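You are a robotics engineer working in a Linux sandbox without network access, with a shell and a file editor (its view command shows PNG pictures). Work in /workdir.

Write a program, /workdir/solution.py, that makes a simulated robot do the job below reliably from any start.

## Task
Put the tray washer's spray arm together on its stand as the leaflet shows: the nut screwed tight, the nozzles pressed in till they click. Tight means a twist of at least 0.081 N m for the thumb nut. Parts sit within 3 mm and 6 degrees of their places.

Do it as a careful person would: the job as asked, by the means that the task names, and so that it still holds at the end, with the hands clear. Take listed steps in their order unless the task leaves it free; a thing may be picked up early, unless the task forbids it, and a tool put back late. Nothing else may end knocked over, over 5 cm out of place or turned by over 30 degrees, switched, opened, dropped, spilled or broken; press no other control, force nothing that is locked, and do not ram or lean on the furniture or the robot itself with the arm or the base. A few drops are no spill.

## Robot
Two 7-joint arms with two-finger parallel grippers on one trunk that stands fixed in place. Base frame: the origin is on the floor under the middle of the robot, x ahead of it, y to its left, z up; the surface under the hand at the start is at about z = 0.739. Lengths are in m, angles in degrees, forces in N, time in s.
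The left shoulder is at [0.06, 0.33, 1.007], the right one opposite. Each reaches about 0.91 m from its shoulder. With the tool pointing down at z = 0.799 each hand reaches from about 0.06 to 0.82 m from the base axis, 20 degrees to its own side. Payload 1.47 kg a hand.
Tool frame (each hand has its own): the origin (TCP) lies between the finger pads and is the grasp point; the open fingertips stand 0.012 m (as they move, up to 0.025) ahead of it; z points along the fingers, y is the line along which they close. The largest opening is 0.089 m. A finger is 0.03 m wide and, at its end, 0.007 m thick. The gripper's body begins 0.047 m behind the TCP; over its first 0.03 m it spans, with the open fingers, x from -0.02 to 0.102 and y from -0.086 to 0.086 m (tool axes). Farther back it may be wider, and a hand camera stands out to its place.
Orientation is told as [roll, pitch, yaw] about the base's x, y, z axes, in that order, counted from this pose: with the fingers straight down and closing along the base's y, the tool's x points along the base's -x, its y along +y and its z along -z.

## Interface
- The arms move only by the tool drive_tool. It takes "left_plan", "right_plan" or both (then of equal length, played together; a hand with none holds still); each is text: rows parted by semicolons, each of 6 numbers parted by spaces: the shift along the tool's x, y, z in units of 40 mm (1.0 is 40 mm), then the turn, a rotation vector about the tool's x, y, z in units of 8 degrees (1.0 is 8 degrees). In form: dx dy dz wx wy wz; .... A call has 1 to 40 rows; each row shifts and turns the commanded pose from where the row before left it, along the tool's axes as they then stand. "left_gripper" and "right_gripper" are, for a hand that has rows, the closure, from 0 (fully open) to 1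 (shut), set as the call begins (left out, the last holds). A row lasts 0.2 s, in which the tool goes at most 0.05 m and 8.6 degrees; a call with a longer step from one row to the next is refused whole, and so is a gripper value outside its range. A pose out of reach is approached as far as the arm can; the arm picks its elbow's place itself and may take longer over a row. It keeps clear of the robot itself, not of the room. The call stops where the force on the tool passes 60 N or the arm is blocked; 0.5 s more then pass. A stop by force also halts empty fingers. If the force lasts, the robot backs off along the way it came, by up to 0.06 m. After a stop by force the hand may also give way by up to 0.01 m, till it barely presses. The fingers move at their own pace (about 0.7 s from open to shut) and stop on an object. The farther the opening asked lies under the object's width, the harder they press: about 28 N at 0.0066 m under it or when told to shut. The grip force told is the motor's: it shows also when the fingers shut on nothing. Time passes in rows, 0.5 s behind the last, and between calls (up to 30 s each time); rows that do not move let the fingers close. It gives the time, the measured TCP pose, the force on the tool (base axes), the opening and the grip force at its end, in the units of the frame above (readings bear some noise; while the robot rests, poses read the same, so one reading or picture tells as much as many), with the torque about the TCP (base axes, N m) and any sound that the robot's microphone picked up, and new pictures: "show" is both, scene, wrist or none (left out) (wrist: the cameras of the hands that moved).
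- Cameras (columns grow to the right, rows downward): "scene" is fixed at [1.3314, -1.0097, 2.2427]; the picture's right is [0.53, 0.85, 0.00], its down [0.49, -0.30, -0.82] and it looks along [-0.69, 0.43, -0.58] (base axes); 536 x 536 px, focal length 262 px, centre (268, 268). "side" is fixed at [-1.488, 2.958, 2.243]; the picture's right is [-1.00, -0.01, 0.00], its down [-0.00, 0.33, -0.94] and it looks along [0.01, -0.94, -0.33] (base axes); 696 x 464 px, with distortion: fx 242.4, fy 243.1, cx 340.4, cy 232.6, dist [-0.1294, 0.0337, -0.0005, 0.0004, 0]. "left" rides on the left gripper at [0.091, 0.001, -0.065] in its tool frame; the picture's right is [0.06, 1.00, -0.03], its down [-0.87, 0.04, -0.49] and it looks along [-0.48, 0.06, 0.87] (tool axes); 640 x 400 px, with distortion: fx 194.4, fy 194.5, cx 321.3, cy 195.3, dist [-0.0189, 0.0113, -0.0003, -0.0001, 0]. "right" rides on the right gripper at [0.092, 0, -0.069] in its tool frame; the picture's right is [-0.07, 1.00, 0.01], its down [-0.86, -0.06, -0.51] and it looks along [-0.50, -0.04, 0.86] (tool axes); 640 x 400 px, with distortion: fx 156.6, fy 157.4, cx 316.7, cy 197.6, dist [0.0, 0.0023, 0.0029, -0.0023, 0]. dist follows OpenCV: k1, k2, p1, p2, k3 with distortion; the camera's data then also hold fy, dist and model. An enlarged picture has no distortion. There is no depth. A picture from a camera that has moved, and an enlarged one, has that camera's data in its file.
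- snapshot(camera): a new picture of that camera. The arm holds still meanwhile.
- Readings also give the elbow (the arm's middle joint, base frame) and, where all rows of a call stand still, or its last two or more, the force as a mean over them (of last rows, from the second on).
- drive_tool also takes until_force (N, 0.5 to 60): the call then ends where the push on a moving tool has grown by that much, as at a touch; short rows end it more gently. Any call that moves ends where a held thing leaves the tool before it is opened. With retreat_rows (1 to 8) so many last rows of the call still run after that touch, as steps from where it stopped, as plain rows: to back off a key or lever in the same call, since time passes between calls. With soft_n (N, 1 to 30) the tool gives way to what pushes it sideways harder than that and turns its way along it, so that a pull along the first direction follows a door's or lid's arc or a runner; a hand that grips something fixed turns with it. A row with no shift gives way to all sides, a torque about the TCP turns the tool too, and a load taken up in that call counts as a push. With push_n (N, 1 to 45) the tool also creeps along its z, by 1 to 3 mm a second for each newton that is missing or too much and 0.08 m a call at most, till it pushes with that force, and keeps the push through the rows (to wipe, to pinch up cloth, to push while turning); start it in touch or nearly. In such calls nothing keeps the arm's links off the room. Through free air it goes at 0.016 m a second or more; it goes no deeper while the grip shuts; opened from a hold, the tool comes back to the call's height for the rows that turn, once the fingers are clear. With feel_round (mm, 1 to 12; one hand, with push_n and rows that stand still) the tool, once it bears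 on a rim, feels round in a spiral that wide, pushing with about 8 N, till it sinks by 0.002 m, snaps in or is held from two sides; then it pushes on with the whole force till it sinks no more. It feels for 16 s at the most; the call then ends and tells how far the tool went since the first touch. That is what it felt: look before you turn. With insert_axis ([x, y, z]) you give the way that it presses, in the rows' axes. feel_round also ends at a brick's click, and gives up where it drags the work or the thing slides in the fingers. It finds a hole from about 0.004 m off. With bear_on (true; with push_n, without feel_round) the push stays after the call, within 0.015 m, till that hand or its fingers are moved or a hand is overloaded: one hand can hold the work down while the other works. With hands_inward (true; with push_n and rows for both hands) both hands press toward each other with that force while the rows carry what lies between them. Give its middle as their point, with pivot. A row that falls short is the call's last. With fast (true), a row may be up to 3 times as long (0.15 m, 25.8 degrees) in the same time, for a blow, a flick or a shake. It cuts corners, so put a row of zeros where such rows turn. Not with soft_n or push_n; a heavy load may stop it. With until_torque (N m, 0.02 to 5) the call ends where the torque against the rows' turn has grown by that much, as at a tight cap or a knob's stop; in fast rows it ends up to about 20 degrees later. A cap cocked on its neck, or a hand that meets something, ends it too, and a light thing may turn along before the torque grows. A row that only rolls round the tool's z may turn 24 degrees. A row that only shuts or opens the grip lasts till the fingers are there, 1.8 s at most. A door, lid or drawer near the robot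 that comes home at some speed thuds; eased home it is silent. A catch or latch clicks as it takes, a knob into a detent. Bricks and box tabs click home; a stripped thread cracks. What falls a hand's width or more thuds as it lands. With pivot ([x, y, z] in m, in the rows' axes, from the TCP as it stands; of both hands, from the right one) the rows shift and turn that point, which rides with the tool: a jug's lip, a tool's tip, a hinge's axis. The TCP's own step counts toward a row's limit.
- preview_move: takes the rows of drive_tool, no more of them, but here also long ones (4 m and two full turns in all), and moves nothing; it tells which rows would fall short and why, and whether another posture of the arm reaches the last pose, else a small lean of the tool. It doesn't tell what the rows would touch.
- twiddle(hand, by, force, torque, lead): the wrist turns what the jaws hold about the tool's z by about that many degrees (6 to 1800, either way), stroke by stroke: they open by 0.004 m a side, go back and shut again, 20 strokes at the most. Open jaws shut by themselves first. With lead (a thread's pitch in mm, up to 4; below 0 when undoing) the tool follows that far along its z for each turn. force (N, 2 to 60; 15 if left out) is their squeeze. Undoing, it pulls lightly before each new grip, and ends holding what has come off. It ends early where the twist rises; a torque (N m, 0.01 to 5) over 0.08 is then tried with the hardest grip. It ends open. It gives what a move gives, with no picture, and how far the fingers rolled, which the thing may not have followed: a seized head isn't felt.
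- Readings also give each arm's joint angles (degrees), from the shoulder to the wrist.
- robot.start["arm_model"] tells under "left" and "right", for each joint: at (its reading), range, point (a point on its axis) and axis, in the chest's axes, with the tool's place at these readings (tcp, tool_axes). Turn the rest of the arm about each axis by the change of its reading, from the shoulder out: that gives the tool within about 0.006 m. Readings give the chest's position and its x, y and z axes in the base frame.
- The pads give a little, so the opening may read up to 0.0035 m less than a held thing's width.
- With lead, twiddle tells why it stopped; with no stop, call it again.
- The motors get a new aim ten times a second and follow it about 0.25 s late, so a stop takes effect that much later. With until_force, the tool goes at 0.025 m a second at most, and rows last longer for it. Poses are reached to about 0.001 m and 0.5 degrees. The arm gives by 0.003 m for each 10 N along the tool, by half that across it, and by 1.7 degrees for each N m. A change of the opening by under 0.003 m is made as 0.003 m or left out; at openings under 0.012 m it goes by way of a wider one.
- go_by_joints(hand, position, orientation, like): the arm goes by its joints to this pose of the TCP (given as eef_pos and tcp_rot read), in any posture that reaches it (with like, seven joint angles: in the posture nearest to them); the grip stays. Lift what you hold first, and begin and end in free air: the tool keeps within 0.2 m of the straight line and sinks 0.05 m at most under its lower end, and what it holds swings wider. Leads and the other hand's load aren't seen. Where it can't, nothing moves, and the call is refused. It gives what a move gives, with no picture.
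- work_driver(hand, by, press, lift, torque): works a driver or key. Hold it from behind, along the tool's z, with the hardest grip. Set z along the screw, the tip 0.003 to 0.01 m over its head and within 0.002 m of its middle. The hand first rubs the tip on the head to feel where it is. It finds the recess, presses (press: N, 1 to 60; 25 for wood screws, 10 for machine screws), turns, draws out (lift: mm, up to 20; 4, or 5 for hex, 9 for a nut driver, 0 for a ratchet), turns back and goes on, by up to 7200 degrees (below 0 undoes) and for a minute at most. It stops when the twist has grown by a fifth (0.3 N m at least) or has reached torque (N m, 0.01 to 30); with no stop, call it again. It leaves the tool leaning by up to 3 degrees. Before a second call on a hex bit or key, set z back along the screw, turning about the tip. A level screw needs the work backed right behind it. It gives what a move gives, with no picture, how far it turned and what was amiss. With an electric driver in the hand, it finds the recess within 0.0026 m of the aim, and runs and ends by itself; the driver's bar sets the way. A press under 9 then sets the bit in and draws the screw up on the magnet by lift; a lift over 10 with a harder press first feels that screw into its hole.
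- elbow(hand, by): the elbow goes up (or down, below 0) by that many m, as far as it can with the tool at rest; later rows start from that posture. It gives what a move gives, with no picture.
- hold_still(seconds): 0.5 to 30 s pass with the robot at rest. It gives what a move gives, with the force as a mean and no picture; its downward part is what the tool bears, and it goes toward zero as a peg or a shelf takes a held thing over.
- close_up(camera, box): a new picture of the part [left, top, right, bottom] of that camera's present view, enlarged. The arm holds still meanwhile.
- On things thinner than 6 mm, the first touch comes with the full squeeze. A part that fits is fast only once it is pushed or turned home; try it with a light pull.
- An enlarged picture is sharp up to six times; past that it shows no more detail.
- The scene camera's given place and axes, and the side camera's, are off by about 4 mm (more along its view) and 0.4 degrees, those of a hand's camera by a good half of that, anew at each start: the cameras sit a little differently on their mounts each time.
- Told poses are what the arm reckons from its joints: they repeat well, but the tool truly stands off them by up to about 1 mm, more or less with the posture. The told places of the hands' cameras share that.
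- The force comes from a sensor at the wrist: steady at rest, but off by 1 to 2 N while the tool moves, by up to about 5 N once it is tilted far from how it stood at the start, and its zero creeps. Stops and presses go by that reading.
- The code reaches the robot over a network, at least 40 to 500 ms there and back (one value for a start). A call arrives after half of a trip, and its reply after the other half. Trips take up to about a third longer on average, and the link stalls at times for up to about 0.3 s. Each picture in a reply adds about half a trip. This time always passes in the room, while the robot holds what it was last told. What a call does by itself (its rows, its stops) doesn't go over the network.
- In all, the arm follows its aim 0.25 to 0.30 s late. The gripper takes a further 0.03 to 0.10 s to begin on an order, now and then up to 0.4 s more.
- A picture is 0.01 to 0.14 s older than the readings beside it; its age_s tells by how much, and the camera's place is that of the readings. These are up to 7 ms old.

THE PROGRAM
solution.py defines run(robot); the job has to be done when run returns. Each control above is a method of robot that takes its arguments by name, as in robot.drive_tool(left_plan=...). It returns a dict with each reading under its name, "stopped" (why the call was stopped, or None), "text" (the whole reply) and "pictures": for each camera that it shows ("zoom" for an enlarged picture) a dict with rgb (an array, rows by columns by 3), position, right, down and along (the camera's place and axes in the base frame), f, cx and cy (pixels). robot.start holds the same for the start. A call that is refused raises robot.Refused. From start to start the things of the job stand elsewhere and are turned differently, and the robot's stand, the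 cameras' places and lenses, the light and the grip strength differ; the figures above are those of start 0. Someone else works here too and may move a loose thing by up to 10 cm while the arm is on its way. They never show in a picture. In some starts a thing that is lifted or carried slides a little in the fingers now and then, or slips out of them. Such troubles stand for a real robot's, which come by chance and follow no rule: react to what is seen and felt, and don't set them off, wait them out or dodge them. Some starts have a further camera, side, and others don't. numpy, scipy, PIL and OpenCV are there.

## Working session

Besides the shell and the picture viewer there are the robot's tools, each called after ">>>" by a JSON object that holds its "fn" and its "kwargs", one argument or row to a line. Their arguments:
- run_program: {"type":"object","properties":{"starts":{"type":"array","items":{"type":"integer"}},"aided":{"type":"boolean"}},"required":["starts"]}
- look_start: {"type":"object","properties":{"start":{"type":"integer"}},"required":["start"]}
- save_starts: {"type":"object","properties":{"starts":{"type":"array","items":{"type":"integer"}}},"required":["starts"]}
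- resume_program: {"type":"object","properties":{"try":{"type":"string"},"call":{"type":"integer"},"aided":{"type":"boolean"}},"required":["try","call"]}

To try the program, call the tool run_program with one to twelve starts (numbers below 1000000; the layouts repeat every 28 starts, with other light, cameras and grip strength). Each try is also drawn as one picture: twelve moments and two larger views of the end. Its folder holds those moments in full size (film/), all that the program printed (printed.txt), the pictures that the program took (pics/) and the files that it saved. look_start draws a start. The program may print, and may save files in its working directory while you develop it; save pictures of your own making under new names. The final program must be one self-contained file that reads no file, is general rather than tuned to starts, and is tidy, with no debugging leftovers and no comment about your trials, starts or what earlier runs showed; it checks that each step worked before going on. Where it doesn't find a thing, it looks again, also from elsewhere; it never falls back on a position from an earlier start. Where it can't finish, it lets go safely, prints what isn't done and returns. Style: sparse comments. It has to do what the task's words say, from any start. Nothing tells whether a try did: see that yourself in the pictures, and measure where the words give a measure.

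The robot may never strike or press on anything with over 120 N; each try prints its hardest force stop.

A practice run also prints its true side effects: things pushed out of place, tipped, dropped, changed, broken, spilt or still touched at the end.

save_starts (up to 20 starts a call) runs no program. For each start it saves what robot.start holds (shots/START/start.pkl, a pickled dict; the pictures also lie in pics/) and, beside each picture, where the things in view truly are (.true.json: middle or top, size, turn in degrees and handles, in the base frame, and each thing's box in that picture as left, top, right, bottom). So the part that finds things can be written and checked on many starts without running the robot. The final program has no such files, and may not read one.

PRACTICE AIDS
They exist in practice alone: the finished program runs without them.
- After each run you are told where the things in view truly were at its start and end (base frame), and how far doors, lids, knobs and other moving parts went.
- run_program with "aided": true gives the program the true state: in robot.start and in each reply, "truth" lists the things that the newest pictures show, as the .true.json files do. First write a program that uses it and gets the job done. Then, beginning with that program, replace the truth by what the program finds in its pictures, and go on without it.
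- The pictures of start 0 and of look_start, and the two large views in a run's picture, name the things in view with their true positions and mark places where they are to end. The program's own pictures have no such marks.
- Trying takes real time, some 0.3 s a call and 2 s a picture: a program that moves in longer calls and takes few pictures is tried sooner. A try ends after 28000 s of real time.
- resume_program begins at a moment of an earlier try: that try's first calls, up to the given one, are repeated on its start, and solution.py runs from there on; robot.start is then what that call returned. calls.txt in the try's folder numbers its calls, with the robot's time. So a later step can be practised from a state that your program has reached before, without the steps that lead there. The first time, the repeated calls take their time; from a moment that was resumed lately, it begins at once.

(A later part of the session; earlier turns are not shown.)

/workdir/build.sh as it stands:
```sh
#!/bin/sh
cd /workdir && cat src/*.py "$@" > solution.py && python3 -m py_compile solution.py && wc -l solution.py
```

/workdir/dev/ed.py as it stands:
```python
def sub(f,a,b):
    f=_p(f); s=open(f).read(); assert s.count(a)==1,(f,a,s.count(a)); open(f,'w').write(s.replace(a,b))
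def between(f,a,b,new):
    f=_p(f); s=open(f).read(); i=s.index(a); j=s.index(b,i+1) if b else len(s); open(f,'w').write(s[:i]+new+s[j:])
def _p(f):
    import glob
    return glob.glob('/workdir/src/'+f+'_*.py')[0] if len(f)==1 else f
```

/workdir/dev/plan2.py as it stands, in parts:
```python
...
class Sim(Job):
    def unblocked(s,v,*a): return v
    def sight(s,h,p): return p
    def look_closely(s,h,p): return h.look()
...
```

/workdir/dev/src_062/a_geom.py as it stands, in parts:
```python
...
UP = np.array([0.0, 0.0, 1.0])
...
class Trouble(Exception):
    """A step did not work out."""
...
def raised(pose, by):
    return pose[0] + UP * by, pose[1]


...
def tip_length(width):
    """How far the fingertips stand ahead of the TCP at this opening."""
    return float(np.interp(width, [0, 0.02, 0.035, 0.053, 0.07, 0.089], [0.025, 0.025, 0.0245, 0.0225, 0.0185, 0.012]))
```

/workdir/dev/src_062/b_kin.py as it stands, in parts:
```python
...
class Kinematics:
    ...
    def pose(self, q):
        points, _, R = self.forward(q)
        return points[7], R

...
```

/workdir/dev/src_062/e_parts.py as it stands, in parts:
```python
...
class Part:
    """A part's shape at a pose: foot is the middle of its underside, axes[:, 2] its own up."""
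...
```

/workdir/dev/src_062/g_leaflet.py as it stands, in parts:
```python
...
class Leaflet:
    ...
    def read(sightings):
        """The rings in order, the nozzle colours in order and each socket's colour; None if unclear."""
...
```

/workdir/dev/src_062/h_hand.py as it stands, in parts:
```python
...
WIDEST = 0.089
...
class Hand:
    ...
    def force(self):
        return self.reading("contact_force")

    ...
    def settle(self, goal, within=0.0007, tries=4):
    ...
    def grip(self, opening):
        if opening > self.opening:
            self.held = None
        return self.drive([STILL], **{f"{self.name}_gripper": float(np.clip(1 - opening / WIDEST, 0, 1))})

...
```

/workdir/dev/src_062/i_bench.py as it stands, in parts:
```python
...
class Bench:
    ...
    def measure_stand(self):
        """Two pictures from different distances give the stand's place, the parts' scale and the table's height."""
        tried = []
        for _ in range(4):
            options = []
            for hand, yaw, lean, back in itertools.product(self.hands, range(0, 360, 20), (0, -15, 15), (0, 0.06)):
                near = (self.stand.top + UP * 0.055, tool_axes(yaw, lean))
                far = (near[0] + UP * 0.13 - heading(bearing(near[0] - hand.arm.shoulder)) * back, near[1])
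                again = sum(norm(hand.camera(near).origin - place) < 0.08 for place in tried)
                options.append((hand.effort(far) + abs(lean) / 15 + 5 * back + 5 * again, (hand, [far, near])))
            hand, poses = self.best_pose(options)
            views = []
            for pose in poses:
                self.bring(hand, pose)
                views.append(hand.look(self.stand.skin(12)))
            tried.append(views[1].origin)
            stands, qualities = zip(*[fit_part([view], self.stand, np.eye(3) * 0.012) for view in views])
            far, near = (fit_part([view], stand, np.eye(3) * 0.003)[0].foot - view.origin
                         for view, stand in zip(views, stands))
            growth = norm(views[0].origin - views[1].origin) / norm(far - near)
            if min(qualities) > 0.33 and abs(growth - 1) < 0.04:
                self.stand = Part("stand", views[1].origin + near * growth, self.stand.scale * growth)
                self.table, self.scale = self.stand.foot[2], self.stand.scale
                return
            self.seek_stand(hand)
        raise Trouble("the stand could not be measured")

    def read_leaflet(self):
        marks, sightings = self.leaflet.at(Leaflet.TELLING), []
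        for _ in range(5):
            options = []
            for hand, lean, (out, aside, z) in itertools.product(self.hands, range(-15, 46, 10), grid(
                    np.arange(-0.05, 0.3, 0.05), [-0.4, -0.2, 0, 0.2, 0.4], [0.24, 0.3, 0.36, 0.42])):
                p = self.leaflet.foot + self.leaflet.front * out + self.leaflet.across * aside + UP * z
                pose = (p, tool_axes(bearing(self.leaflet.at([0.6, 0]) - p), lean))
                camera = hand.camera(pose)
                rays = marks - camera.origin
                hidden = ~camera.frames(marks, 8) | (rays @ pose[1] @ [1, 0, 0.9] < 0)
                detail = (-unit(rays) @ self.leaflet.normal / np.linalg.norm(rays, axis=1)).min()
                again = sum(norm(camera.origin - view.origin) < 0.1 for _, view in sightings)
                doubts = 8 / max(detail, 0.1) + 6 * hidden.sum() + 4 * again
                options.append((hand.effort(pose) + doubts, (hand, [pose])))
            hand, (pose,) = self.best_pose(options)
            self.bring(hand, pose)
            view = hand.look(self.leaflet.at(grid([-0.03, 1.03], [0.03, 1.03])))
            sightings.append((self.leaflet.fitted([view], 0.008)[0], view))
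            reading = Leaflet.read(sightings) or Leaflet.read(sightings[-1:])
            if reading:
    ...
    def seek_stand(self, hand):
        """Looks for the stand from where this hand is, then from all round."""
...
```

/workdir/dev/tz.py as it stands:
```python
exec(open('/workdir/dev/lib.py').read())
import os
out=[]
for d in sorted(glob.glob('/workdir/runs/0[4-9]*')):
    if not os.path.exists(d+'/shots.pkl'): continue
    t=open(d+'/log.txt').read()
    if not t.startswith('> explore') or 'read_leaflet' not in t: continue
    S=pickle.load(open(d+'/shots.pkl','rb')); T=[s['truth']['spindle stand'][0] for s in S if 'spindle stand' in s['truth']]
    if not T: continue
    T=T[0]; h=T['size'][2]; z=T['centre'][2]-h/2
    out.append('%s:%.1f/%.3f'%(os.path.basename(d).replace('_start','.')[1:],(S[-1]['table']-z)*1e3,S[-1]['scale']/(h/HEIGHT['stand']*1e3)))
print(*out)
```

View /workdir/runs/063_start212/film.png

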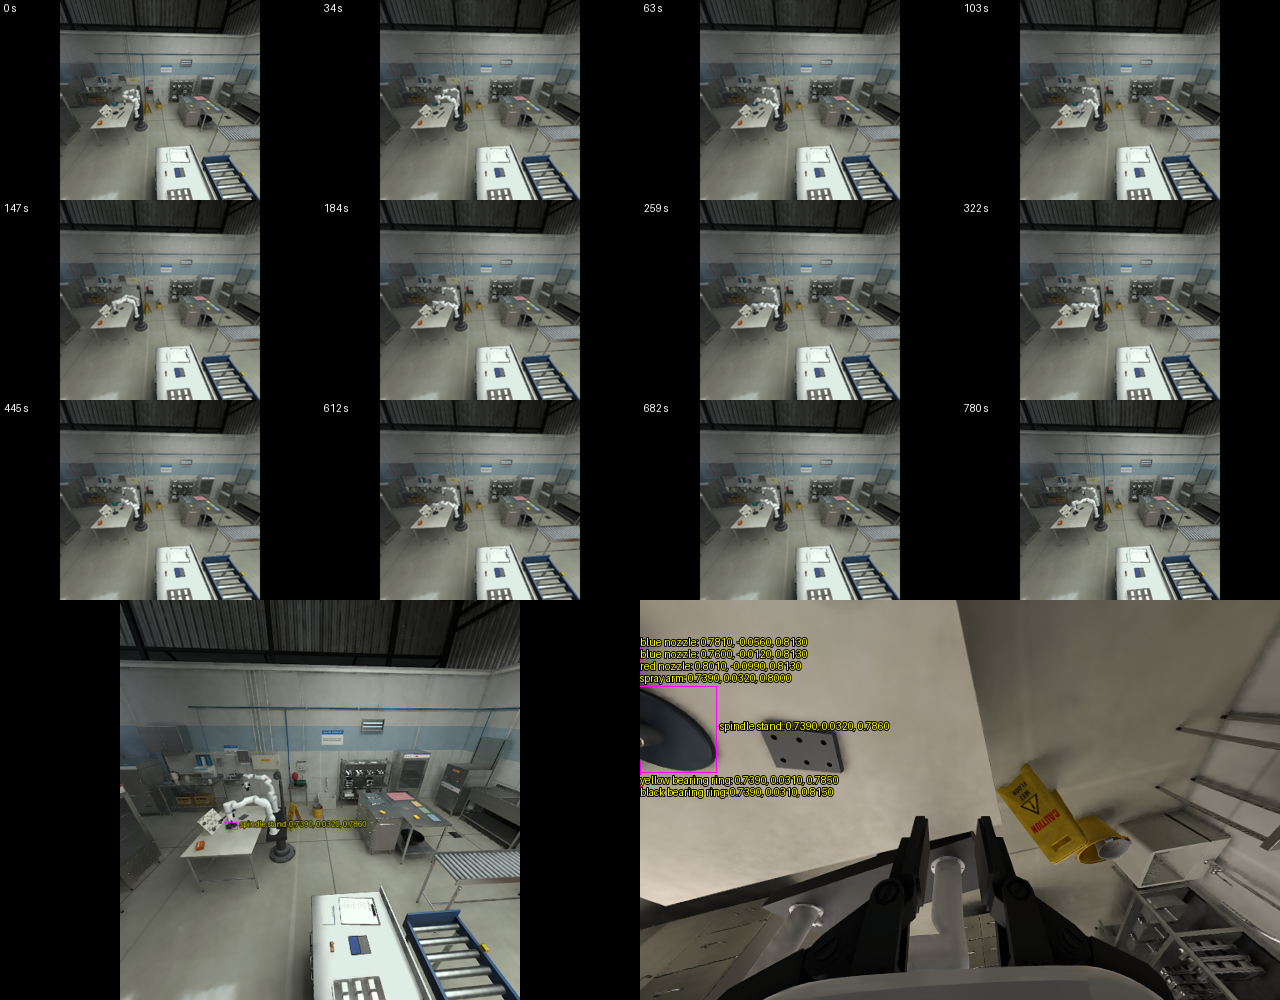

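```bash
cd /workdir && tail -22 runs/063_start212/log.txt | cut -c1-200; for d in runs/063_* runs/061_* runs/053_*; do [ -f $d/log.txt ] && echo $d $(grep -E '^ *#[0-9]+ t[0-9]+ (go_by|drive)' $d/log.txt | tail -1 | cut -c1-70); done
```

```text
 #603 t774 drive l  p[738 33.2 850.8] r[0 18 156] F[-0.3 0 -0.6] w38.4 T0.03 
 #604 t775 drive l  p[737.7 32.8 906.3] r[0 18 156] F[0 0 -0.9] w38.4 T0.02 
 > aim_at_spindle left <green [738.6 32.1 826.7] y-4.7 t0.0 err[-0.4 0.1 -2.3] tt0>
  #605 close_up l
  fit <stand [738.8 32.7 783.8] y0.0 t0.0 err[-0.2 0.7 -2.2] tt0> q0.64 
  fit <stand [738.8 32.7 783.7] y0.0 t0.0 err[-0.2 0.7 -2.3] tt0> q0.66 
  fit <stand [738.8 32.7 783.8] y0.0 t0.0 err[-0.2 0.7 -2.2] tt0> q0.66 
 = aim_at_spindle <green [738.8 32.7 826.7] y-4.7 t0.0 err[-0.2 0.7 -2.3] tt0> 
 > rise_over left <green [738.8 32.7 826.7] y-4.7 t0.0 err[-0.2 0.7 -2.3] tt0>
  #606 close_up l
  fit <green [738.7 32.3 827.9] y-4.7 t0.0 err[-0.3 0.3 -1.1] tt0> q0.50 
 = rise_over 0.00115 
 > find_bar left
  > sight_bar left <bar [738.8 32.7 798.5] y115.3 t0.0 err[-0.2 0.7 -1.5] tt0>
   #607 close_up l
   fit <bar [738 33.3 798.5] y115.6 t0.0 err[-1 1.3 -1.5] tt0> q0.72 
  = sight_bar <bar [738 33.3 798.5] y115.6 t0.0 err[-1 1.3 -1.5] tt0> 
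 = find_bar left 
> withdraw 
 #608 t778 go_by l  p[519.3 550.5 1120.2] r[0 0 -155] F[-0.7 0.6 -0.8] w38.4 T0.02 
 #609 t0 hold 
mount ['[1.8 -1.48 2.48 -0.02]', '[-1.43 -4.13 2.67 -0.19]']
runs/063_start196 #511 t786 go_by l p[519 550.6 1120.5] r[0 0 -155] F[0.6 -0.4 -0.7] w
runs/063_start199 #654 t786 go_by r p[520.7 -549.2 1119.9] r[0 0 155] F[-0.3 0.3 0.6]
runs/063_start200 #754 t1001 go_by r p[519.2 -550.8 1119.5] r[0 0 155] F[-0.2 0.4 0.2]
runs/063_start202 #439 t716 go_by l p[521 549.8 1120.2] r[-0 -0 -155] F[-0.1 0.7 0.4]
runs/063_start203 #655 t814 go_by r p[519.4 -550.6 1120.1] r[-0 0 155] F[-0.8 0.3 -0.6
runs/063_start204 #514 t654 go_by l p[520.4 548.8 1119.6] r[-0 0 -155] F[0.2 -0.4 -0.6
runs/063_start206 #659 t851 go_by r p[520.9 -548.8 1119.8] r[0 0 155] F[0.2 0.7 -0.9]
runs/063_start207 #635 t930 go_by r p[519.1 -550.6 1120.2] r[-0 -0 155] F[-0.7 -0.8 0.
runs/063_start212 #608 t778 go_by l p[519.3 550.5 1120.2] r[0 0 -155] F[-0.7 0.6 -0.8]
runs/063_start223 #654 t792 go_by r p[519.6 -550.1 1120] r[0 0 155] F[-0.5 -1 -0.1] w3
runs/063_start85 #708 t886 go_by l p[519.3 550.4 1119.5] r[0 0 -155] F[-0.2 -0.1 -0.7
runs/061_start100 #699 t949 go_by l p[519.5 550.9 1119.9] r[-0 0 -155] F[-1.2 0.2 -0.1
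runs/061_start101 #682 t946 go_by l p[519.8 550.7 1120.7] r[0 0 -155] F[0.3 0 1.2] w37
runs/061_start60 #683 t949 go_by r p[520.8 -548.5 1120.2] r[-0 0 155] F[-0.2 0.6 -0.2
runs/061_start84 #593 t692 go_by l p[520.3 549.7 1119.9] r[-0 -0 -155] F[0.2 -0.5 0.4
runs/061_start85 #912 t1155 go_by r p[520.7 -549.5 1119.6] r[0 0 155] F[-0.4 0.5 0.6]
runs/061_start87 #666 t894 go_by r p[519.5 -551.1 1120.7] r[-0 0 155] F[0 -0.3 0] w38
runs/053_start100 #794 t1104 go_by l p[519.1 550.4 1119.9] r[0 0 -155] F[-1.4 -0.2 -0.
runs/053_start101 #738 t1064 go_by l p[518.8 551.1 1120.4] r[0 0 -155] F[0.1 0.1 1] w3
runs/053_start102 #625 t814 go_by r p[518.9 -550.9 1120.7] r[-0 0 155] F[0.5 0.5 0.2]
runs/053_start106 #547 t762 go_by l p[520.8 548.8 1120] r[0 -0 -155] F[0.4 -0.6 0] w38
runs/053_start84 #504 t632 go_by r p[520.5 -550 1120] r[-0 0 155] F[0.3 0.1 -0.3] w88
runs/053_start85 #913 t1219 go_by l p[518.5 550.7 1120.5] r[0 0 -155] F[0 -1.1 -1.5]
runs/053_start87 #601 t790 go_by r p[519.5 -550.6 1120] r[0 0 155] F[-0.2 -0.3 -0.3]
runs/053_start88 #472 t612 go_by l p[519.8 550.2 1120.3] r[-0 0 -155] F[-0.2 -0.1 1]
runs/053_start92 #521 t715 go_by l p[520.3 548.9 1119.9] r[0 -0 -155] F[-0.1 0.5 -0.3
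runs/053_start94 #428 t526 go_by l p[520.8 549.5 1120.6] r[0 -0 -155] F[-0.1 0.1 -0.9
runs/053_start95 #626 t909 go_by r p[519.1 -551.2 1120.5] r[0 0 155] F[-0.8 -0.5 0.2]
runs/053_start98 #549 t741 go_by r p[520.6 -549.2 1119.2] r[-0 0 155] F[-0.4 0 -0.1]
```

```bash
cd /workdir && grep -n -A4 "def tip_length" src/*.py && python3 - <<'E'
exec(open('dev/ed.py').read())
sub('i','''        """Two pictures from different distances give the stand's place, the parts' scale and the table's height."""
''','''        """Pictures from two distances and a touch give the stand's place, the parts' scale and the table's height."""
''')
sub('i','''                self.stand = Part("stand", views[1].origin + near * growth, self.stand.scale * growth)
                self.table, self.scale = self.stand.foot[2], self.stand.scale
                return
            self.seek_stand(hand)
        raise Trouble("the stand could not be measured")
''','''                self.stand = Part("stand", views[1].origin + near * growth, self.stand.scale * growth)
                rise = self.feel(hand, self.stand.top)
                if abs(rise) < 0.008:
                    shift = near * rise / near[2]
                    self.stand = Part("stand", self.stand.foot + shift, self.stand.scale * (1 + rise / near[2]))
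                    self.table, self.scale = self.stand.foot[2], self.stand.scale
                    return
            self.seek_stand(hand)
        raise Trouble("the stand could not be measured")

    def feel(self, hand, point):
        """How far over this point the shut fingertips meet something; infinite if they meet nothing."""
        start, R = hand.pose
        touch, rise = (point - R[:, 2] * tip_length(0), R), np.inf
        hand.grip(0)
        hand.settle(raised(touch, 0.015), 0.001)
        rest = hand.force[2]
        if hand.shift(-UP * 0.025, 0.001, until_force=3)["stopped"]:
            for _ in range(5):
                if hand.force[2] - rest < 1:
                    hand.shift(-UP * 0.001)
            rise = hand.pose[0][2] - touch[0][2]
        hand.shift(UP * (start[2] - hand.pose[0][2]))
        hand.grip(WIDEST)
        return rise
''')
E
sed -i 's/^    def sight(s,h,p): return p$/    def sight(s,h,p): return p\n    def feel(s,h,p): return 0/' dev/plan2.py; ./build.sh dev/trace.py
```

```text
src/a_geom.py:111:def tip_length(width):
src/a_geom.py-112-    """How far the fingertips stand ahead of the TCP at this opening."""
src/a_geom.py-113-    return float(np.interp(width, [0, 0.02, 0.035, 0.053, 0.07, 0.089], [0.025, 0.025, 0.0245, 0.0225, 0.0185, 0.012]))
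src/a_geom.py-114-
src/a_geom.py-115-
2236 solution.py
```

>>> {"fn": "run_program", "kwargs": {
  "starts": [212,210,213,214,215,217,218,220,221,236,225,228],
  "aided": true
}}

```text
start 212: the program ran to its end; ended at 811 s after 636 calls; force stops 0; side effects: none; picture: runs/064_start212/film.png
truly, at the start (base frame, m): spindle stand middle [0.739, 0.03, 0.786], turned -93.0 degrees; yellow bearing ring middle [0.753, 0.309, 0.742], turned -105.0 degrees; black bearing ring middle [0.699, -0.26, 0.742], turned -118.0 degrees; spray arm middle [0.537, 0.162, 0.746], turned -111.0 degrees; red nozzle middle [0.597, -0.266, 0.757], turned -162.0 degrees; blue nozzle middle [0.598, -0.152, 0.757], turned 179.0 degrees; blue nozzle middle [0.621, -0.222, 0.757], turned -14.0 degrees; blue nozzle middle [0.645, -0.178, 0.757], turned 152.0 degrees; blue nozzle middle [0.55, -0.24, 0.757], turned 115.0 degrees; red nozzle middle [0.574, -0.196, 0.757], turned -78.0 degrees; thumb nut middle [0.77, 0.238, 0.744], turned -89.0 degrees; nozzle holder middle [0.597, -0.209, 0.745], turned -119.0 degrees
truly, at the end (base frame, m): spindle stand middle [0.738, 0.03, 0.786], turned -95.0 degrees; yellow bearing ring middle [0.738, 0.03, 0.785], turned -65.0 degrees; black bearing ring middle [0.738, 0.03, 0.815], turned 14.0 degrees; spray arm middle [0.738, 0.03, 0.8], turned -63.0 degrees; red nozzle middle [0.805, -0.098, 0.813], turned 151.0 degrees; blue nozzle middle [0.76, -0.013, 0.813], turned -106.0 degrees; blue nozzle middle [0.694, 0.116, 0.813], turned -63.0 degrees; blue nozzle middle [0.783, -0.056, 0.813], turned 105.0 degrees; blue nozzle middle [0.716, 0.073, 0.813], turned 78.0 degrees; red nozzle middle [0.671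, 0.159, 0.813], turned -97.0 degrees; thumb nut middle [0.738, 0.03, 0.829], turned -132.0 degrees
The spray arm is assembled.

start 210: the program ran to its end; ended at 1367 s after 1046 calls; force stops 0; side effects: none; picture: runs/064_start210/film.png
truly, at the start (base frame, m): spindle stand middle [0.619, -0.113, 0.784], turned 93.0 degrees; yellow bearing ring middle [0.496, -0.321, 0.739], turned 87.0 degrees; black bearing ring middle [0.598, -0.401, 0.739], turned 60.0 degrees; spray arm middle [0.881, -0.298, 0.744], turned 99.0 degrees; red nozzle middle [0.702, 0.14, 0.755], turned 0.0 degrees; blue nozzle middle [0.775, 0.123, 0.755], turned 81.0 degrees; blue nozzle middle [0.677, 0.184, 0.755], turned -167.0 degrees; blue nozzle middle [0.728, 0.096, 0.755], turned 55.0 degrees; blue nozzle middle [0.724, 0.211, 0.755], turned -123.0 degrees; red nozzle middle [0.75, 0.167, 0.755], turned 156.0 degrees; thumb nut middle [0.583, 0.003, 0.742], turned 93.0 degrees; descaling basin middle [0.35, 0.288, 0.774], turned 41.0 degrees; leaflet middle [0.392, -0.055, 0.858], turned 99.0 degrees; nozzle holder middle [0.726, 0.153, 0.743], turned 120.0 degrees
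truly, at the end (base frame, m): spindle stand middle [0.619, -0.113, 0.784], turned 93.0 degrees; yellow bearing ring middle [0.619, -0.113, 0.783], turned 101.0 degrees; black bearing ring middle [0.619, -0.113, 0.813], turned 89.0 degrees; spray arm middle [0.618, -0.113, 0.799], turned 68.0 degrees; red nozzle middle [0.563, -0.248, 0.811], turned 38.0 degrees; blue nozzle middle [0.655, -0.023, 0.811], turned 148.0 degrees; blue nozzle middle [0.6, -0.158, 0.811], turned 173.0 degrees; blue nozzle middle [0.582, -0.203, 0.811], turned 63.0 degrees; blue nozzle middle [0.637, -0.068, 0.811], turned 168.0 degrees; red nozzle middle [0.674, 0.022, 0.811], turned -143.0 degrees; thumb nut middle [0.619, -0.113, 0.828], turned 131.0 degrees; citric acid box middle [0.379, -0.62, 0.761], turned 101.0 degrees
#452 the red nozzle has left the fingers
The spray arm is assembled.

start 213: the program ran to its end; ended at 645 s after 483 calls; force stops 0; side effects: none; picture: runs/064_start213/film.png
truly, at the start (base frame, m): spindle stand middle [0.683, 0.024, 0.792], turned 102.0 degrees; yellow bearing ring middle [0.704, -0.18, 0.749], turned 50.0 degrees; black bearing ring middle [0.65, -0.341, 0.749], turned 78.0 degrees; spray arm middle [0.875, -0.198, 0.754], turned 124.0 degrees; red nozzle middle [0.708, 0.271, 0.764], turned 176.0 degrees; blue nozzle middle [0.745, 0.239, 0.764], turned -17.0 degrees; blue nozzle middle [0.637, 0.264, 0.764], turned 64.0 degrees; blue nozzle middle [0.671, 0.303, 0.764], turned -142.0 degrees; blue nozzle middle [0.673, 0.232, 0.764], turned 69.0 degrees; red nozzle middle [0.71, 0.2, 0.764], turned -121.0 degrees; thumb nut middle [0.599, 0.186, 0.752], turned 78.0 degrees; leaflet middle [0.445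, -0.016, 0.875], turned 87.0 degrees; descaling basin middle [0.355, 0.478, 0.788], turned 71.0 degrees; nozzle holder middle [0.691, 0.251, 0.753], turned 139.0 degrees
truly, at the end (base frame, m): spindle stand middle [0.682, 0.024, 0.792], turned 102.0 degrees; yellow bearing ring middle [0.682, 0.024, 0.792], turned 62.0 degrees; black bearing ring middle [0.682, 0.024, 0.821], turned 105.0 degrees; spray arm middle [0.681, 0.024, 0.806], turned -132.0 degrees; red nozzle middle [0.776, 0.128, 0.819], turned 119.0 degrees; blue nozzle middle [0.745, 0.093, 0.819], turned 60.0 degrees; blue nozzle middle [0.713, 0.058, 0.819], turned -86.0 degrees; blue nozzle middle [0.618, -0.045, 0.819], turned 131.0 degrees; blue nozzle middle [0.65, -0.011, 0.819], turned -17.0 degrees; red nozzle middle [0.587, -0.08, 0.819], turned -118.0 degrees; thumb nut middle [0.682, 0.024, 0.834], turned 16.0 degrees; citric acid box middle [0.484, -0.547, 0.789], turned 48.0 degrees; descaling basin middle [0.355, 0.478, 0.788], turned 71.0 degrees
The spray arm is assembled.

start 214: the program ran to its end; ended at 822 s after 644 calls; force stops 0; side effects: none; picture: runs/064_start214/film.png
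truly, at the start (base frame, m): spindle stand middle [0.574, 0.046, 0.787], turned 73.0 degrees; yellow bearing ring middle [0.691, -0.186, 0.744], turned 66.0 degrees; black bearing ring middle [0.528, 0.21, 0.744], turned 122.0 degrees; spray arm middle [0.802, -0.108, 0.748], turned 77.0 degrees; red nozzle middle [0.67, 0.274, 0.759], turned -28.0 degrees; blue nozzle middle [0.699, 0.234, 0.759], turned 134.0 degrees; blue nozzle middle [0.627, 0.243, 0.759], turned 78.0 degrees; blue nozzle middle [0.641, 0.314, 0.759], turned 122.0 degrees; blue nozzle middle [0.656, 0.202, 0.759], turned -176.0 degrees; red nozzle middle [0.598, 0.283, 0.759], turned -8.0 degrees; thumb nut middle [0.69, -0.312, 0.746], turned 91.0 degrees; leaflet middle [0.319, 0.011, 0.861], turned 93.0 degrees; nozzle holder middle [0.649, 0.258, 0.747], turned 126.0 degrees; descaling basin middle [0.403, 0.517, 0.779], turned 66.0 degrees
truly, at the end (base frame, m): spindle stand middle [0.574, 0.046, 0.787], turned 72.0 degrees; yellow bearing ring middle [0.574, 0.046, 0.787], turned 96.0 degrees; black bearing ring middle [0.574, 0.046, 0.816], turned 107.0 degrees; spray arm middle [0.574, 0.046, 0.802], turned 139.0 degrees; red nozzle middle [0.682, -0.049, 0.814], turned -54.0 degrees; blue nozzle middle [0.646, -0.017, 0.814], turned 138.0 degrees; blue nozzle middle [0.61, 0.014, 0.814], turned 83.0 degrees; blue nozzle middle [0.502, 0.109, 0.814], turned 140.0 degrees; blue nozzle middle [0.538, 0.077, 0.814], turned 127.0 degrees; red nozzle middle [0.466, 0.14, 0.814], turned -24.0 degrees; thumb nut middle [0.574, 0.046, 0.83], turned -74.0 degrees; descaling basin middle [0.403, 0.517, 0.779], turned 66.0 degrees; citric acid box middle [0.275, -0.428, 0.765], turned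 67.0 degrees
#101 the bar has left the fingers
The spray arm is assembled.

start 215: the program ran to its end; ended at 849 s after 662 calls; force stops 0; side effects: none; picture: runs/064_start215/film.png
truly, at the start (base frame, m): spindle stand middle [0.65, 0.046, 0.79], turned 103.0 degrees; yellow bearing ring middle [0.695, -0.165, 0.748], turned 104.0 degrees; black bearing ring middle [0.717, -0.239, 0.748], turned 74.0 degrees; spray arm middle [0.84, -0.056, 0.752], turned 86.0 degrees; red nozzle middle [0.682, 0.338, 0.762], turned 70.0 degrees; blue nozzle middle [0.788, 0.307, 0.762], turned 64.0 degrees; blue nozzle middle [0.716, 0.304, 0.762], turned -74.0 degrees; blue nozzle middle [0.751, 0.27, 0.762], turned 35.0 degrees; blue nozzle middle [0.753, 0.341, 0.762], turned 155.0 degrees; red nozzle middle [0.719, 0.375, 0.762], turned -122.0 degrees; thumb nut middle [0.581, 0.196, 0.75], turned 100.0 degrees; leaflet middle [0.406, -0.013, 0.882], turned 93.0 degrees; descaling basin middle [0.452, 0.522, 0.785], turned 35.0 degrees; citric acid box middle [0.429, -0.456, 0.813], turned -1.0 degrees
truly, at the end (base frame, m): spindle stand middle [0.651, 0.046, 0.79], turned 103.0 degrees; yellow bearing ring middle [0.65, 0.045, 0.79], turned 121.0 degrees; black bearing ring middle [0.651, 0.046, 0.819], turned 108.0 degrees; spray arm middle [0.65, 0.046, 0.804], turned 71.0 degrees; red nozzle middle [0.604, -0.086, 0.816], turned 51.0 degrees; blue nozzle middle [0.681, 0.134, 0.816], turned -16.0 degrees; blue nozzle middle [0.665, 0.09, 0.816], turned -140.0 degrees; blue nozzle middle [0.635, 0.002, 0.816], turned -29.0 degrees; blue nozzle middle [0.62, -0.042, 0.816], turned 108.0 degrees; red nozzle middle [0.696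, 0.178, 0.816], turned -53.0 degrees; thumb nut middle [0.651, 0.046, 0.832], turned -13.0 degrees; citric acid box middle [0.429, -0.456, 0.813], turned -1.0 degrees; descaling basin middle [0.452, 0.522, 0.785], turned 35.0 degrees
The spray arm is assembled.

start 217: the program ran to its end; ended at 753 s after 517 calls; force stops 0; side effects: none; picture: runs/064_start217/film.png
truly, at the start (base frame, m): spindle stand middle [0.573, 0.099, 0.78], turned 88.0 degrees; yellow bearing ring middle [0.687, -0.319, 0.737], turned 80.0 degrees; black bearing ring middle [0.537, -0.227, 0.737], turned 81.0 degrees; spray arm middle [0.856, -0.081, 0.742], turned 66.0 degrees; red nozzle middle [0.715, 0.303, 0.752], turned -19.0 degrees; blue nozzle middle [0.786, 0.292, 0.752], turned -4.0 degrees; blue nozzle middle [0.688, 0.343, 0.752], turned -90.0 degrees; blue nozzle middle [0.731, 0.373, 0.752], turned 112.0 degrees; blue nozzle middle [0.758, 0.333, 0.752], turned -16.0 degrees; red nozzle middle [0.743, 0.263, 0.752], turned -158.0 degrees; thumb nut middle [0.558, 0.238, 0.74], turned 101.0 degrees; leaflet middle [0.344, 0.005, 0.861], turned 98.0 degrees; descaling basin middle [0.326, 0.544, 0.779], turned 61.0 degrees; nozzle holder middle [0.737, 0.318, 0.741], turned 124.0 degrees
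truly, at the end (base frame, m): spindle stand middle [0.573, 0.099, 0.78], turned 88.0 degrees; yellow bearing ring middle [0.573, 0.099, 0.78], turned 123.0 degrees; black bearing ring middle [0.573, 0.099, 0.809], turned 109.0 degrees; spray arm middle [0.573, 0.098, 0.794], turned 59.0 degrees; red nozzle middle [0.5, -0.021, 0.807], turned -63.0 degrees; blue nozzle middle [0.622, 0.178, 0.807], turned -91.0 degrees; blue nozzle middle [0.549, 0.059, 0.807], turned -148.0 degrees; blue nozzle middle [0.598, 0.138, 0.807], turned 47.0 degrees; blue nozzle middle [0.524, 0.019, 0.807], turned -76.0 degrees; red nozzle middle [0.646, 0.218, 0.806], turned 156.0 degrees; thumb nut middle [0.573, 0.099, 0.822], turned 0.0 degrees; descaling basin middle [0.326, 0.544, 0.779], turned 61.0 degrees; citric acid box middle [0.347, -0.394, 0.756], turned 106.0 degrees
#342 the blue nozzle has left the fingers
The spray arm is assembled.

start 218: the program ran to its end; ended at 928 s after 531 calls; force stops 0; side effects: none; picture: runs/064_start218/film.png
truly, at the start (base frame, m): spindle stand middle [0.583, -0.082, 0.788], turned 82.0 degrees; yellow bearing ring middle [0.624, -0.33, 0.744], turned 68.0 degrees; black bearing ring middle [0.522, -0.29, 0.744], turned 111.0 degrees; spray arm middle [0.828, -0.227, 0.749], turned 91.0 degrees; red nozzle middle [0.655, 0.133, 0.759], turned 3.0 degrees; blue nozzle middle [0.687, 0.067, 0.759], turned -17.0 degrees; blue nozzle middle [0.673, 0.18, 0.759], turned 7.0 degrees; blue nozzle middle [0.705, 0.113, 0.759], turned -108.0 degrees; blue nozzle middle [0.724, 0.16, 0.759], turned 133.0 degrees; red nozzle middle [0.637, 0.086, 0.759], turned -116.0 degrees; thumb nut middle [0.566,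 0.126, 0.747], turned 98.0 degrees; leaflet middle [0.381, 0.069, 0.864], turned 80.0 degrees; descaling basin middle [0.358, 0.401, 0.785], turned 124.0 degrees; nozzle holder middle [0.68, 0.123, 0.748], turned 69.0 degrees; citric acid box middle [0.318, -0.451, 0.764], turned 60.0 degrees
truly, at the end (base frame, m): spindle stand middle [0.583, -0.083, 0.788], turned 82.0 degrees; yellow bearing ring middle [0.582, -0.083, 0.788], turned 146.0 degrees; black bearing ring middle [0.582, -0.083, 0.818], turned 52.0 degrees; spray arm middle [0.583, -0.083, 0.803], turned 47.0 degrees; red nozzle middle [0.682, 0.022, 0.816], turned -12.0 degrees; blue nozzle middle [0.549, -0.118, 0.816], turned -28.0 degrees; blue nozzle middle [0.649, -0.013, 0.816], turned -29.0 degrees; blue nozzle middle [0.616, -0.048, 0.816], turned 58.0 degrees; blue nozzle middle [0.516, -0.154, 0.816], turned 32.0 degrees; red nozzle middle [0.483, -0.189, 0.816], turned 66.0 degrees; thumb nut middle [0.583, -0.083, 0.832], turned -7.0 degrees; descaling basin middle [0.358, 0.401, 0.785], turned 124.0 degrees; citric acid box middle [0.318, -0.451, 0.764], turned 60.0 degrees
#64 the yellow ring has left the fingers
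The spray arm is assembled.

start 220: the program ran to its end; ended at 679 s after 483 calls; force stops 0; side effects: none; picture: runs/064_start220/film.png
truly, at the start (base frame, m): spindle stand middle [0.569, -0.088, 0.789], turned 111.0 degrees; yellow bearing ring middle [0.587, -0.326, 0.747], turned 114.0 degrees; black bearing ring middle [0.635, -0.304, 0.747], turned 118.0 degrees; spray arm middle [0.852, -0.125, 0.751], turned 63.0 degrees; red nozzle middle [0.66, 0.227, 0.761], turned -35.0 degrees; blue nozzle middle [0.68, 0.119, 0.761], turned 110.0 degrees; blue nozzle middle [0.645, 0.181, 0.761], turned -132.0 degrees; blue nozzle middle [0.709, 0.211, 0.761], turned 133.0 degrees; blue nozzle middle [0.695, 0.165, 0.761], turned -42.0 degrees; red nozzle middle [0.63, 0.134, 0.761], turned -34.0 degrees; thumb nut middle [0.522, 0.171, 0.749], turned 68.0 degrees; leaflet middle [0.358, -0.023, 0.87], turned 87.0 degrees; descaling basin middle [0.358, 0.414, 0.786], turned 62.0 degrees; nozzle holder middle [0.67, 0.173, 0.75], turned 72.0 degrees
truly, at the end (base frame, m): spindle stand middle [0.569, -0.088, 0.789], turned 111.0 degrees; yellow bearing ring middle [0.569, -0.089, 0.789], turned 143.0 degrees; black bearing ring middle [0.569, -0.089, 0.818], turned 143.0 degrees; spray arm middle [0.569, -0.089, 0.804], turned 58.0 degrees; red nozzle middle [0.495, -0.207, 0.816], turned -67.0 degrees; blue nozzle middle [0.619, -0.01, 0.816], turned 17.0 degrees; blue nozzle middle [0.544, -0.129, 0.816], turned -146.0 degrees; blue nozzle middle [0.52, -0.168, 0.816], turned 42.0 degrees; blue nozzle middle [0.594, -0.05, 0.816], turned -61.0 degrees; red nozzle middle [0.643, 0.029, 0.816], turned -21.0 degrees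; thumb nut middle [0.569, -0.088, 0.831], turned -91.0 degrees; citric acid box middle [0.353, -0.448, 0.766], turned 64.0 degrees; descaling basin middle [0.358, 0.414, 0.786], turned 62.0 degrees
The spray arm is assembled.

start 221: the simulator could not run this start; take another

start 236: the program ran to its end; ended at 604 s after 457 calls; force stops 0; side effects: none; picture: runs/064_start236/film.png
truly, at the start (base frame, m): spindle stand middle [0.6, -0.02, 0.797], turned 83.0 degrees; yellow bearing ring middle [0.652, -0.132, 0.753], turned 80.0 degrees; black bearing ring middle [0.56, -0.29, 0.753], turned 85.0 degrees; spray arm middle [0.823, -0.132, 0.758], turned 84.0 degrees; red nozzle middle [0.593, 0.263, 0.768], turned -123.0 degrees; blue nozzle middle [0.535, 0.309, 0.768], turned -48.0 degrees; blue nozzle middle [0.53, 0.359, 0.768], turned -85.0 degrees; blue nozzle middle [0.584, 0.364, 0.768], turned -111.0 degrees; blue nozzle middle [0.589, 0.313, 0.768], turned -7.0 degrees; red nozzle middle [0.539, 0.258, 0.768], turned -51.0 degrees; thumb nut middle [0.452, 0.226, 0.755], turned 92.0 degrees; leaflet middle [0.391, -0.091, 0.886], turned 92.0 degrees; descaling basin middle [0.303, 0.427, 0.791], turned 44.0 degrees; nozzle holder middle [0.562, 0.311, 0.756], turned 95.0 degrees; citric acid box middle [0.297, -0.449, 0.79], turned 45.0 degrees
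truly, at the end (base frame, m): spindle stand middle [0.6, -0.019, 0.797], turned 83.0 degrees; yellow bearing ring middle [0.6, -0.02, 0.797], turned 97.0 degrees; black bearing ring middle [0.6, -0.02, 0.827], turned 120.0 degrees; spray arm middle [0.6, -0.02, 0.812], turned 85.0 degrees; red nozzle middle [0.588, -0.165, 0.825], turned 127.0 degrees; blue nozzle middle [0.605, 0.029, 0.825], turned -71.0 degrees; blue nozzle middle [0.609, 0.077, 0.825], turned -122.0 degrees; blue nozzle middle [0.592, -0.117, 0.825], turned 140.0 degrees; blue nozzle middle [0.596, -0.068, 0.825], turned -11.0 degrees; red nozzle middle [0.613, 0.125, 0.825], turned -87.0 degrees; thumb nut middle [0.6, -0.019, 0.841], turned -146.0 degrees; citric acid box middle [0.297, -0.449, 0.79], turned 45.0 degrees; descaling basin middle [0.303, 0.427, 0.791], turned 44.0 degrees; nozzle holder middle [0.561, 0.311, 0.756], turned 95.0 degrees
The spray arm is assembled.

start 225: the program ran to its end; ended at 940 s after 600 calls; force stops 0; side effects: none; picture: runs/064_start225/film.png
truly, at the start (base frame, m): spindle stand middle [0.679, 0.051, 0.789], turned -88.0 degrees; black bearing ring middle [0.766, -0.118, 0.744], turned -79.0 degrees; yellow bearing ring middle [0.688, 0.319, 0.744], turned -59.0 degrees; spray arm middle [0.469, 0.272, 0.749], turned -106.0 degrees; red nozzle middle [0.52, -0.231, 0.76], turned 129.0 degrees; blue nozzle middle [0.583, -0.314, 0.76], turned -155.0 degrees; blue nozzle middle [0.551, -0.272, 0.76], turned -169.0 degrees; blue nozzle middle [0.565, -0.198, 0.76], turned -172.0 degrees; blue nozzle middle [0.596, -0.239, 0.76], turned -105.0 degrees; red nozzle middle [0.627, -0.28, 0.76], turned 37.0 degrees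; thumb nut middle [0.664, 0.199, 0.747], turned -65.0 degrees; nozzle holder middle [0.574, -0.256, 0.748], turned -53.0 degrees
truly, at the end (base frame, m): spindle stand middle [0.679, 0.051, 0.789], turned -88.0 degrees; black bearing ring middle [0.68, 0.051, 0.789], turned -80.0 degrees; yellow bearing ring middle [0.68, 0.051, 0.82], turned -90.0 degrees; spray arm middle [0.68, 0.052, 0.805], turned -50.0 degrees; red nozzle middle [0.583, 0.165, 0.818], turned 124.0 degrees; blue nozzle middle [0.615, 0.128, 0.817], turned -116.0 degrees; blue nozzle middle [0.744, -0.024, 0.818], turned -67.0 degrees; blue nozzle middle [0.712, 0.014, 0.817], turned -161.0 degrees; blue nozzle middle [0.647, 0.09, 0.818], turned -67.0 degrees; red nozzle middle [0.776, -0.062, 0.818], turned -42.0 degrees; thumb nut middle [0.679, 0.051, 0.834], turned 172.0 degrees
#85 the bar has left the fingers
The spray arm is assembled.

start 228: the program ran to its end; ended at 621 s after 438 calls; force stops 0; side effects: none; picture: runs/064_start228/film.png
truly, at the start (base frame, m): spindle stand middle [0.652, 0.0, 0.796], turned 81.0 degrees; yellow bearing ring middle [0.652, -0.304, 0.753], turned 35.0 degrees; black bearing ring middle [0.558, -0.26, 0.753], turned 81.0 degrees; spray arm middle [0.794, -0.283, 0.758], turned 84.0 degrees; red nozzle middle [0.678, 0.218, 0.768], turned 4.0 degrees; blue nozzle middle [0.744, 0.25, 0.768], turned 114.0 degrees; blue nozzle middle [0.693, 0.266, 0.768], turned 19.0 degrees; blue nozzle middle [0.664, 0.171, 0.768], turned 126.0 degrees; blue nozzle middle [0.73, 0.203, 0.768], turned -21.0 degrees; red nozzle middle [0.715, 0.155, 0.768], turned -90.0 degrees; thumb nut middle [0.566, 0.128, 0.755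], turned 98.0 degrees; leaflet middle [0.405, 0.083, 0.883], turned 84.0 degrees; descaling basin middle [0.522, 0.48, 0.79], turned 82.0 degrees; nozzle holder middle [0.704, 0.211, 0.756], turned 73.0 degrees
truly, at the end (base frame, m): spindle stand middle [0.653, 0.0, 0.796], turned 81.0 degrees; yellow bearing ring middle [0.653, 0.0, 0.796], turned 65.0 degrees; black bearing ring middle [0.652, -0.001, 0.826], turned 98.0 degrees; spray arm middle [0.652, -0.001, 0.811], turned 38.0 degrees; red nozzle middle [0.539, -0.088, 0.824], turned -2.0 degrees; blue nozzle middle [0.615, -0.03, 0.824], turned 79.0 degrees; blue nozzle middle [0.69, 0.028, 0.824], turned -19.0 degrees; blue nozzle middle [0.728, 0.057, 0.824], turned 88.0 degrees; blue nozzle middle [0.577, -0.059, 0.824], turned -59.0 degrees; red nozzle middle [0.765, 0.086, 0.824], turned -173.0 degrees; thumb nut middle [0.653, 0.0, 0.839], turned -95.0 degrees; descaling basin middle [0.522, 0.48, 0.79], turned 82.0 degrees; citric acid box middle [0.345, -0.497, 0.772], turned 119.0 degrees
The spray arm is assembled.
```

```bash
cd /workdir && rm -rf dev/src_064 && cp -r src dev/src_064; python3 dev/tz.py | tr ' ' '\n' | grep '^64' | xargs; grep -h "= feel" runs/064*/log.txt | xargs; grep -A9 "> feel" runs/064_start212/log.txt runs/064_start213/log.txt -h | cut -c1-170; grep -nE "^ *(>|!!) (take|put_down|search|examine|insert|fetch|push_home|look_round|really)|= examine" runs/064_start210/log.txt | awk -F: '$1>700' | cut -c1-150 | head -70
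```

```text
64.210:0.4/0.998 64.212:-1.0/0.996 64.213:-0.7/0.999 64.214:0.3/0.999 64.215:0.4/0.996 64.217:-0.3/1.002 64.218:-0.4/0.992 64.220:0.9/0.993 64.225:-0.1/0.997 64.228:-0.1/0.999 64.236:-1.1/0.999
= feel -0.00133 = feel 0.00207 = feel 0.000545 = feel -0.000337 = feel 0.000257 = feel -0.000656 = feel -0.000539 = feel -0.000405 = feel 0.000459 = feel 0.000124 = feel -0.000932
  > feel left [0.7388 0.0303 0.8324]
   #45 t58 drive l gripper=1 p[738.5 29.1 890.9] r[-0 15 180] F[0.1 0.4 0] w0.0 T-0.01 
   #46 t59 drive l  p[731.8 30.1 872.1] r[-0 15 180] F[0.2 0.1 0.2] w0.0 T0.0 
   #47 t64 drive l until_force=3 p[731.5 29.9 858.6] r[-0 15 180] F[-0.1 0.3 0.8] w0.0 T0.0 stopped in row 18: the force on the tool changed by as much as was asked; the 
   #48 t64 drive l  p[731.6 29.8 858.6] r[-0 15 180] F[0.1 0.2 1.9] w0.0 T0.0 
   #49 t66 drive l  p[731.4 29.9 888.9] r[-0 15 180] F[-0.2 0.2 -0.2] w0.0 T0.0 
   #50 t67 drive l gripper=0 p[731.5 29.8 889.2] r[-0 15 180] F[-0.1 0.2 -0.2] w88.8 T-0.01 
  = feel 0.00207 
 > take_stock (10) . .
> read_leaflet 
--
  > feel left [0.6822 0.0238 0.8385]
   #45 t57 drive l gripper=1 p[685.9 25.9 893.3] r[-0 0 -140] F[-0.3 0.1 -0.1] w0.0 T-0.01 
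   #46 t58 drive l  p[682.3 23.3 878.9] r[-0 0 -140] F[-0.2 -0.1 -0.2] w0.0 T-0.01 
   #47 t62 drive l until_force=3 p[682.1 23.3 864] r[-0 0 -140] F[-0.4 0 0.6] w0.0 T0.0 stopped in row 18: the force on the tool changed by as much as was asked; the comm
   #48 t63 drive l  p[682.2 23.2 864] r[-0 0 -140] F[-0.3 -0.1 1.7] w0.0 T0.01 
   #49 t64 drive l  p[681.9 23.4 893.3] r[0 0 -140] F[-0.2 0 -0.1] w0.0 T0.0 
   #50 t65 drive l gripper=0 p[681.9 23.3 893.3] r[0 0 -140] F[-0.3 0 -0.2] w89.0 T-0.01 
  = feel 0.000545 
 > take_stock (10) . .
> read_leaflet 
725: > push_home blue 95.4
771: > insert red -143
772:  > fetch red .
774:   > take <red [749 166 754.8] y0.0 t0.0 err[-1 -1 -0.2] tt0> left ([748 165.7 783.5] y-165 l-20)
822:  > examine <red [562.6 -249.6 815.8] y67.1 t0.0>
833: > insert red -143
834:  > fetch red .
836:   > take <red [704 139 754.8] y0.0 t0.0 err[2 -1 -0.2] tt0> left ([703.5 139.9 783.5] y120 l-20)
907: > push_home red -143
959: > insert red 143
960:  > fetch red .
961:   > search red 0
992:    > take_stock (10) . (red)
994:    > examine <red [899 256 754.8] y0.0 t0.0>
1011:    = examine <red [908.5 260.9 748.7] y-53.6 t180.0 err[-0.5 -0.1 0.7] tt180> (cpu 3)
1013:   > take <red [908.5 260.9 748.7] y-53.6 t180.0 err[-0.5 -0.1 0.7] tt180> left ([902.1 262.3 765.7] y168 l-40)
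1032:    > put_down left
1041:     > examine <red [600 180 748.7] y48.2 t179.8>
1057:     = examine <red [600.7 180.2 748.7] y31.9 t180.0 err[-0.3 0.2 0.7] tt180> (cpu 3)
1059:   > take <red [600.7 180.2 748.7] y31.9 t180.0 err[-0.3 0.2 0.7] tt180> left ([598.9 178.4 766.9] y-134 l0)
1077:    > put_down left
1084:     > examine <red [600 180 748.7] y45.8 t180.0>
1100:     = examine <red [600.3 180.6 748.7] y-135.6 t180.0 err[0.3 -0.4 0.7] tt180> (cpu 3)
1102:   > take <red [600.3 180.6 748.7] y-135.6 t180.0 err[0.3 -0.4 0.7] tt180> left ([603.5 179.2 766.9] y157 l0)
1122:    > put_down left
1129:     > examine <red [600 180 748.7] y-143.1 t180.0>
1145:     = examine <red [600.7 179.9 748.7] y-117.2 t180.0 err[-0.3 -0.1 0.7] tt180> (cpu 3)
1147:   > take <red [600.7 179.9 748.7] y-117.2 t180.0 err[-0.3 -0.1 0.7] tt180> left ([598.1 175 766.9] y-119 l0)
1165:    > put_down left
1172:     > examine <red [600 180 748.7] y-118.6 t180.0>
1188:     = examine <red [600.5 180.4 748.7] y-134.8 t180.0 err[-0.5 0.4 0.7] tt180> 
1190:   > take <red [600.5 180.4 748.7] y-134.8 t180.0 err[-0.5 0.4 0.7] tt180> left ([603.7 179.1 766.9] y158 l0)
1208:    > put_down left
1215:     > examine <red [540 180 748.7] y-142.5 t179.6>
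1231:     = examine <red [540.9 179.3 748.7] y2.8 t180.0 err[-0.1 0.3 0.7] tt180> (cpu 3)
1233:   > take <red [540.9 179.3 748.7] y2.8 t180.0 err[-0.1 0.3 0.7] tt180> left ([542.3 182 766.1] y61 l-30)
1251:    > put_down left
1258:     > examine <red [540 180 748.7] y1.6 t179.8>
1274:     = examine <red [539.4 180.9 748.7] y25.6 t180.0 err[-0.6 -0.1 0.7] tt180> (cpu 3)
1276:   > take <red [539.4 180.9 748.7] y25.6 t180.0 err[-0.6 -0.1 0.7] tt180> left ([542.4 175.2 766.9] y118 l0)
1294:    > put_down left
1301:     > examine <red [540 180 748.7] y27.8 t179.8>
1317:     = examine <red [540.5 179.6 748.7] y147.1 t180.0 err[-0.5 -0.4 0.7] tt180> (cpu 3)
1319:   > take <red [540.5 179.6 748.7] y147.1 t180.0 err[-0.5 -0.4 0.7] tt180> left ([535.1 178.3 766.9] y-166 l0)
1338:    > put_down left
1345:     > examine <red [540 180 748.7] y133.8 t179.9>
1361:     = examine <red [541.2 180.3 748.7] y97.1 t180.0 err[0.2 0.3 0.7] tt180> 
1363:   > take <red [541.2 180.3 748.7] y97.1 t180.0 err[0.2 0.3 0.7] tt180> left ([541.6 173.8 766.9] y94 l0)
1381:    > put_down left
1388:     > examine <red [540 180 748.7] y93.7 t179.8>
1404:     = examine <red [540.4 179.4 748.7] y35.2 t180.0 err[-0.6 0.4 0.7] tt180> (cpu 3)
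1406:   > take <red [540.4 179.4 748.7] y35.2 t180.0 err[-0.6 0.4 0.7] tt180> left ([546.9 179.7 766.9] y-177 l0)
1425:    > put_down left
1432:     > examine <red [540 180 748.7] y32.6 t179.9>
1448:     = examine <red [540.5 180.3 748.7] y71.7 t180.0 err[-0.5 0.3 0.7] tt180> (cpu 3)
1450:   > take <red [540.5 180.3 748.7] y71.7 t180.0 err[-0.5 0.3 0.7] tt180> left ([538.8 196.9 765.8] y-84 l24)
1469:    > put_down left
1476:     > examine <red [540 180 748.7] y35.7 t179.7>
1492:     = examine <red [540.7 182.5 748.7] y128.4 t180.0 err[-0.3 0.5 0.7] tt180> (cpu 3)
1494:   > take <red [540.7 182.5 748.7] y128.4 t180.0 err[-0.3 0.5 0.7] tt180> left ([541.3 174.4 765.5] y-86 l-20)
1512:    > put_down left
1519:     > examine <red [540 180 748.7] y124.1 t179.8>
1535:     = examine <red [540.7 180.5 748.7] y-13.0 t180.0 err[-0.3 0.5 0.7] tt180> (cpu 3)
1537:   > take <red [540.7 180.5 748.7] y-13.0 t180.0 err[-0.3 0.5 0.7] tt180> left ([546.6 183.1 766.9] y-157 l0)
1555:    > put_down left
1562:     > examine <red [540 180 748.7] y-6.7 t180.0>
1578:     = examine <red [541 180.4 748.7] y-49.8 t180.0 err[0 0.4 0.7] tt180> (cpu 3)
1580:   > take <red [541 180.4 748.7] y-49.8 t180.0 err[0 0.4 0.7] tt180> left ([541.7 172.4 765.5] y-85 l-20)
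1598:    > put_down left
1605:     > examine <red [540 180 748.7] y-54.8 t179.8>
```

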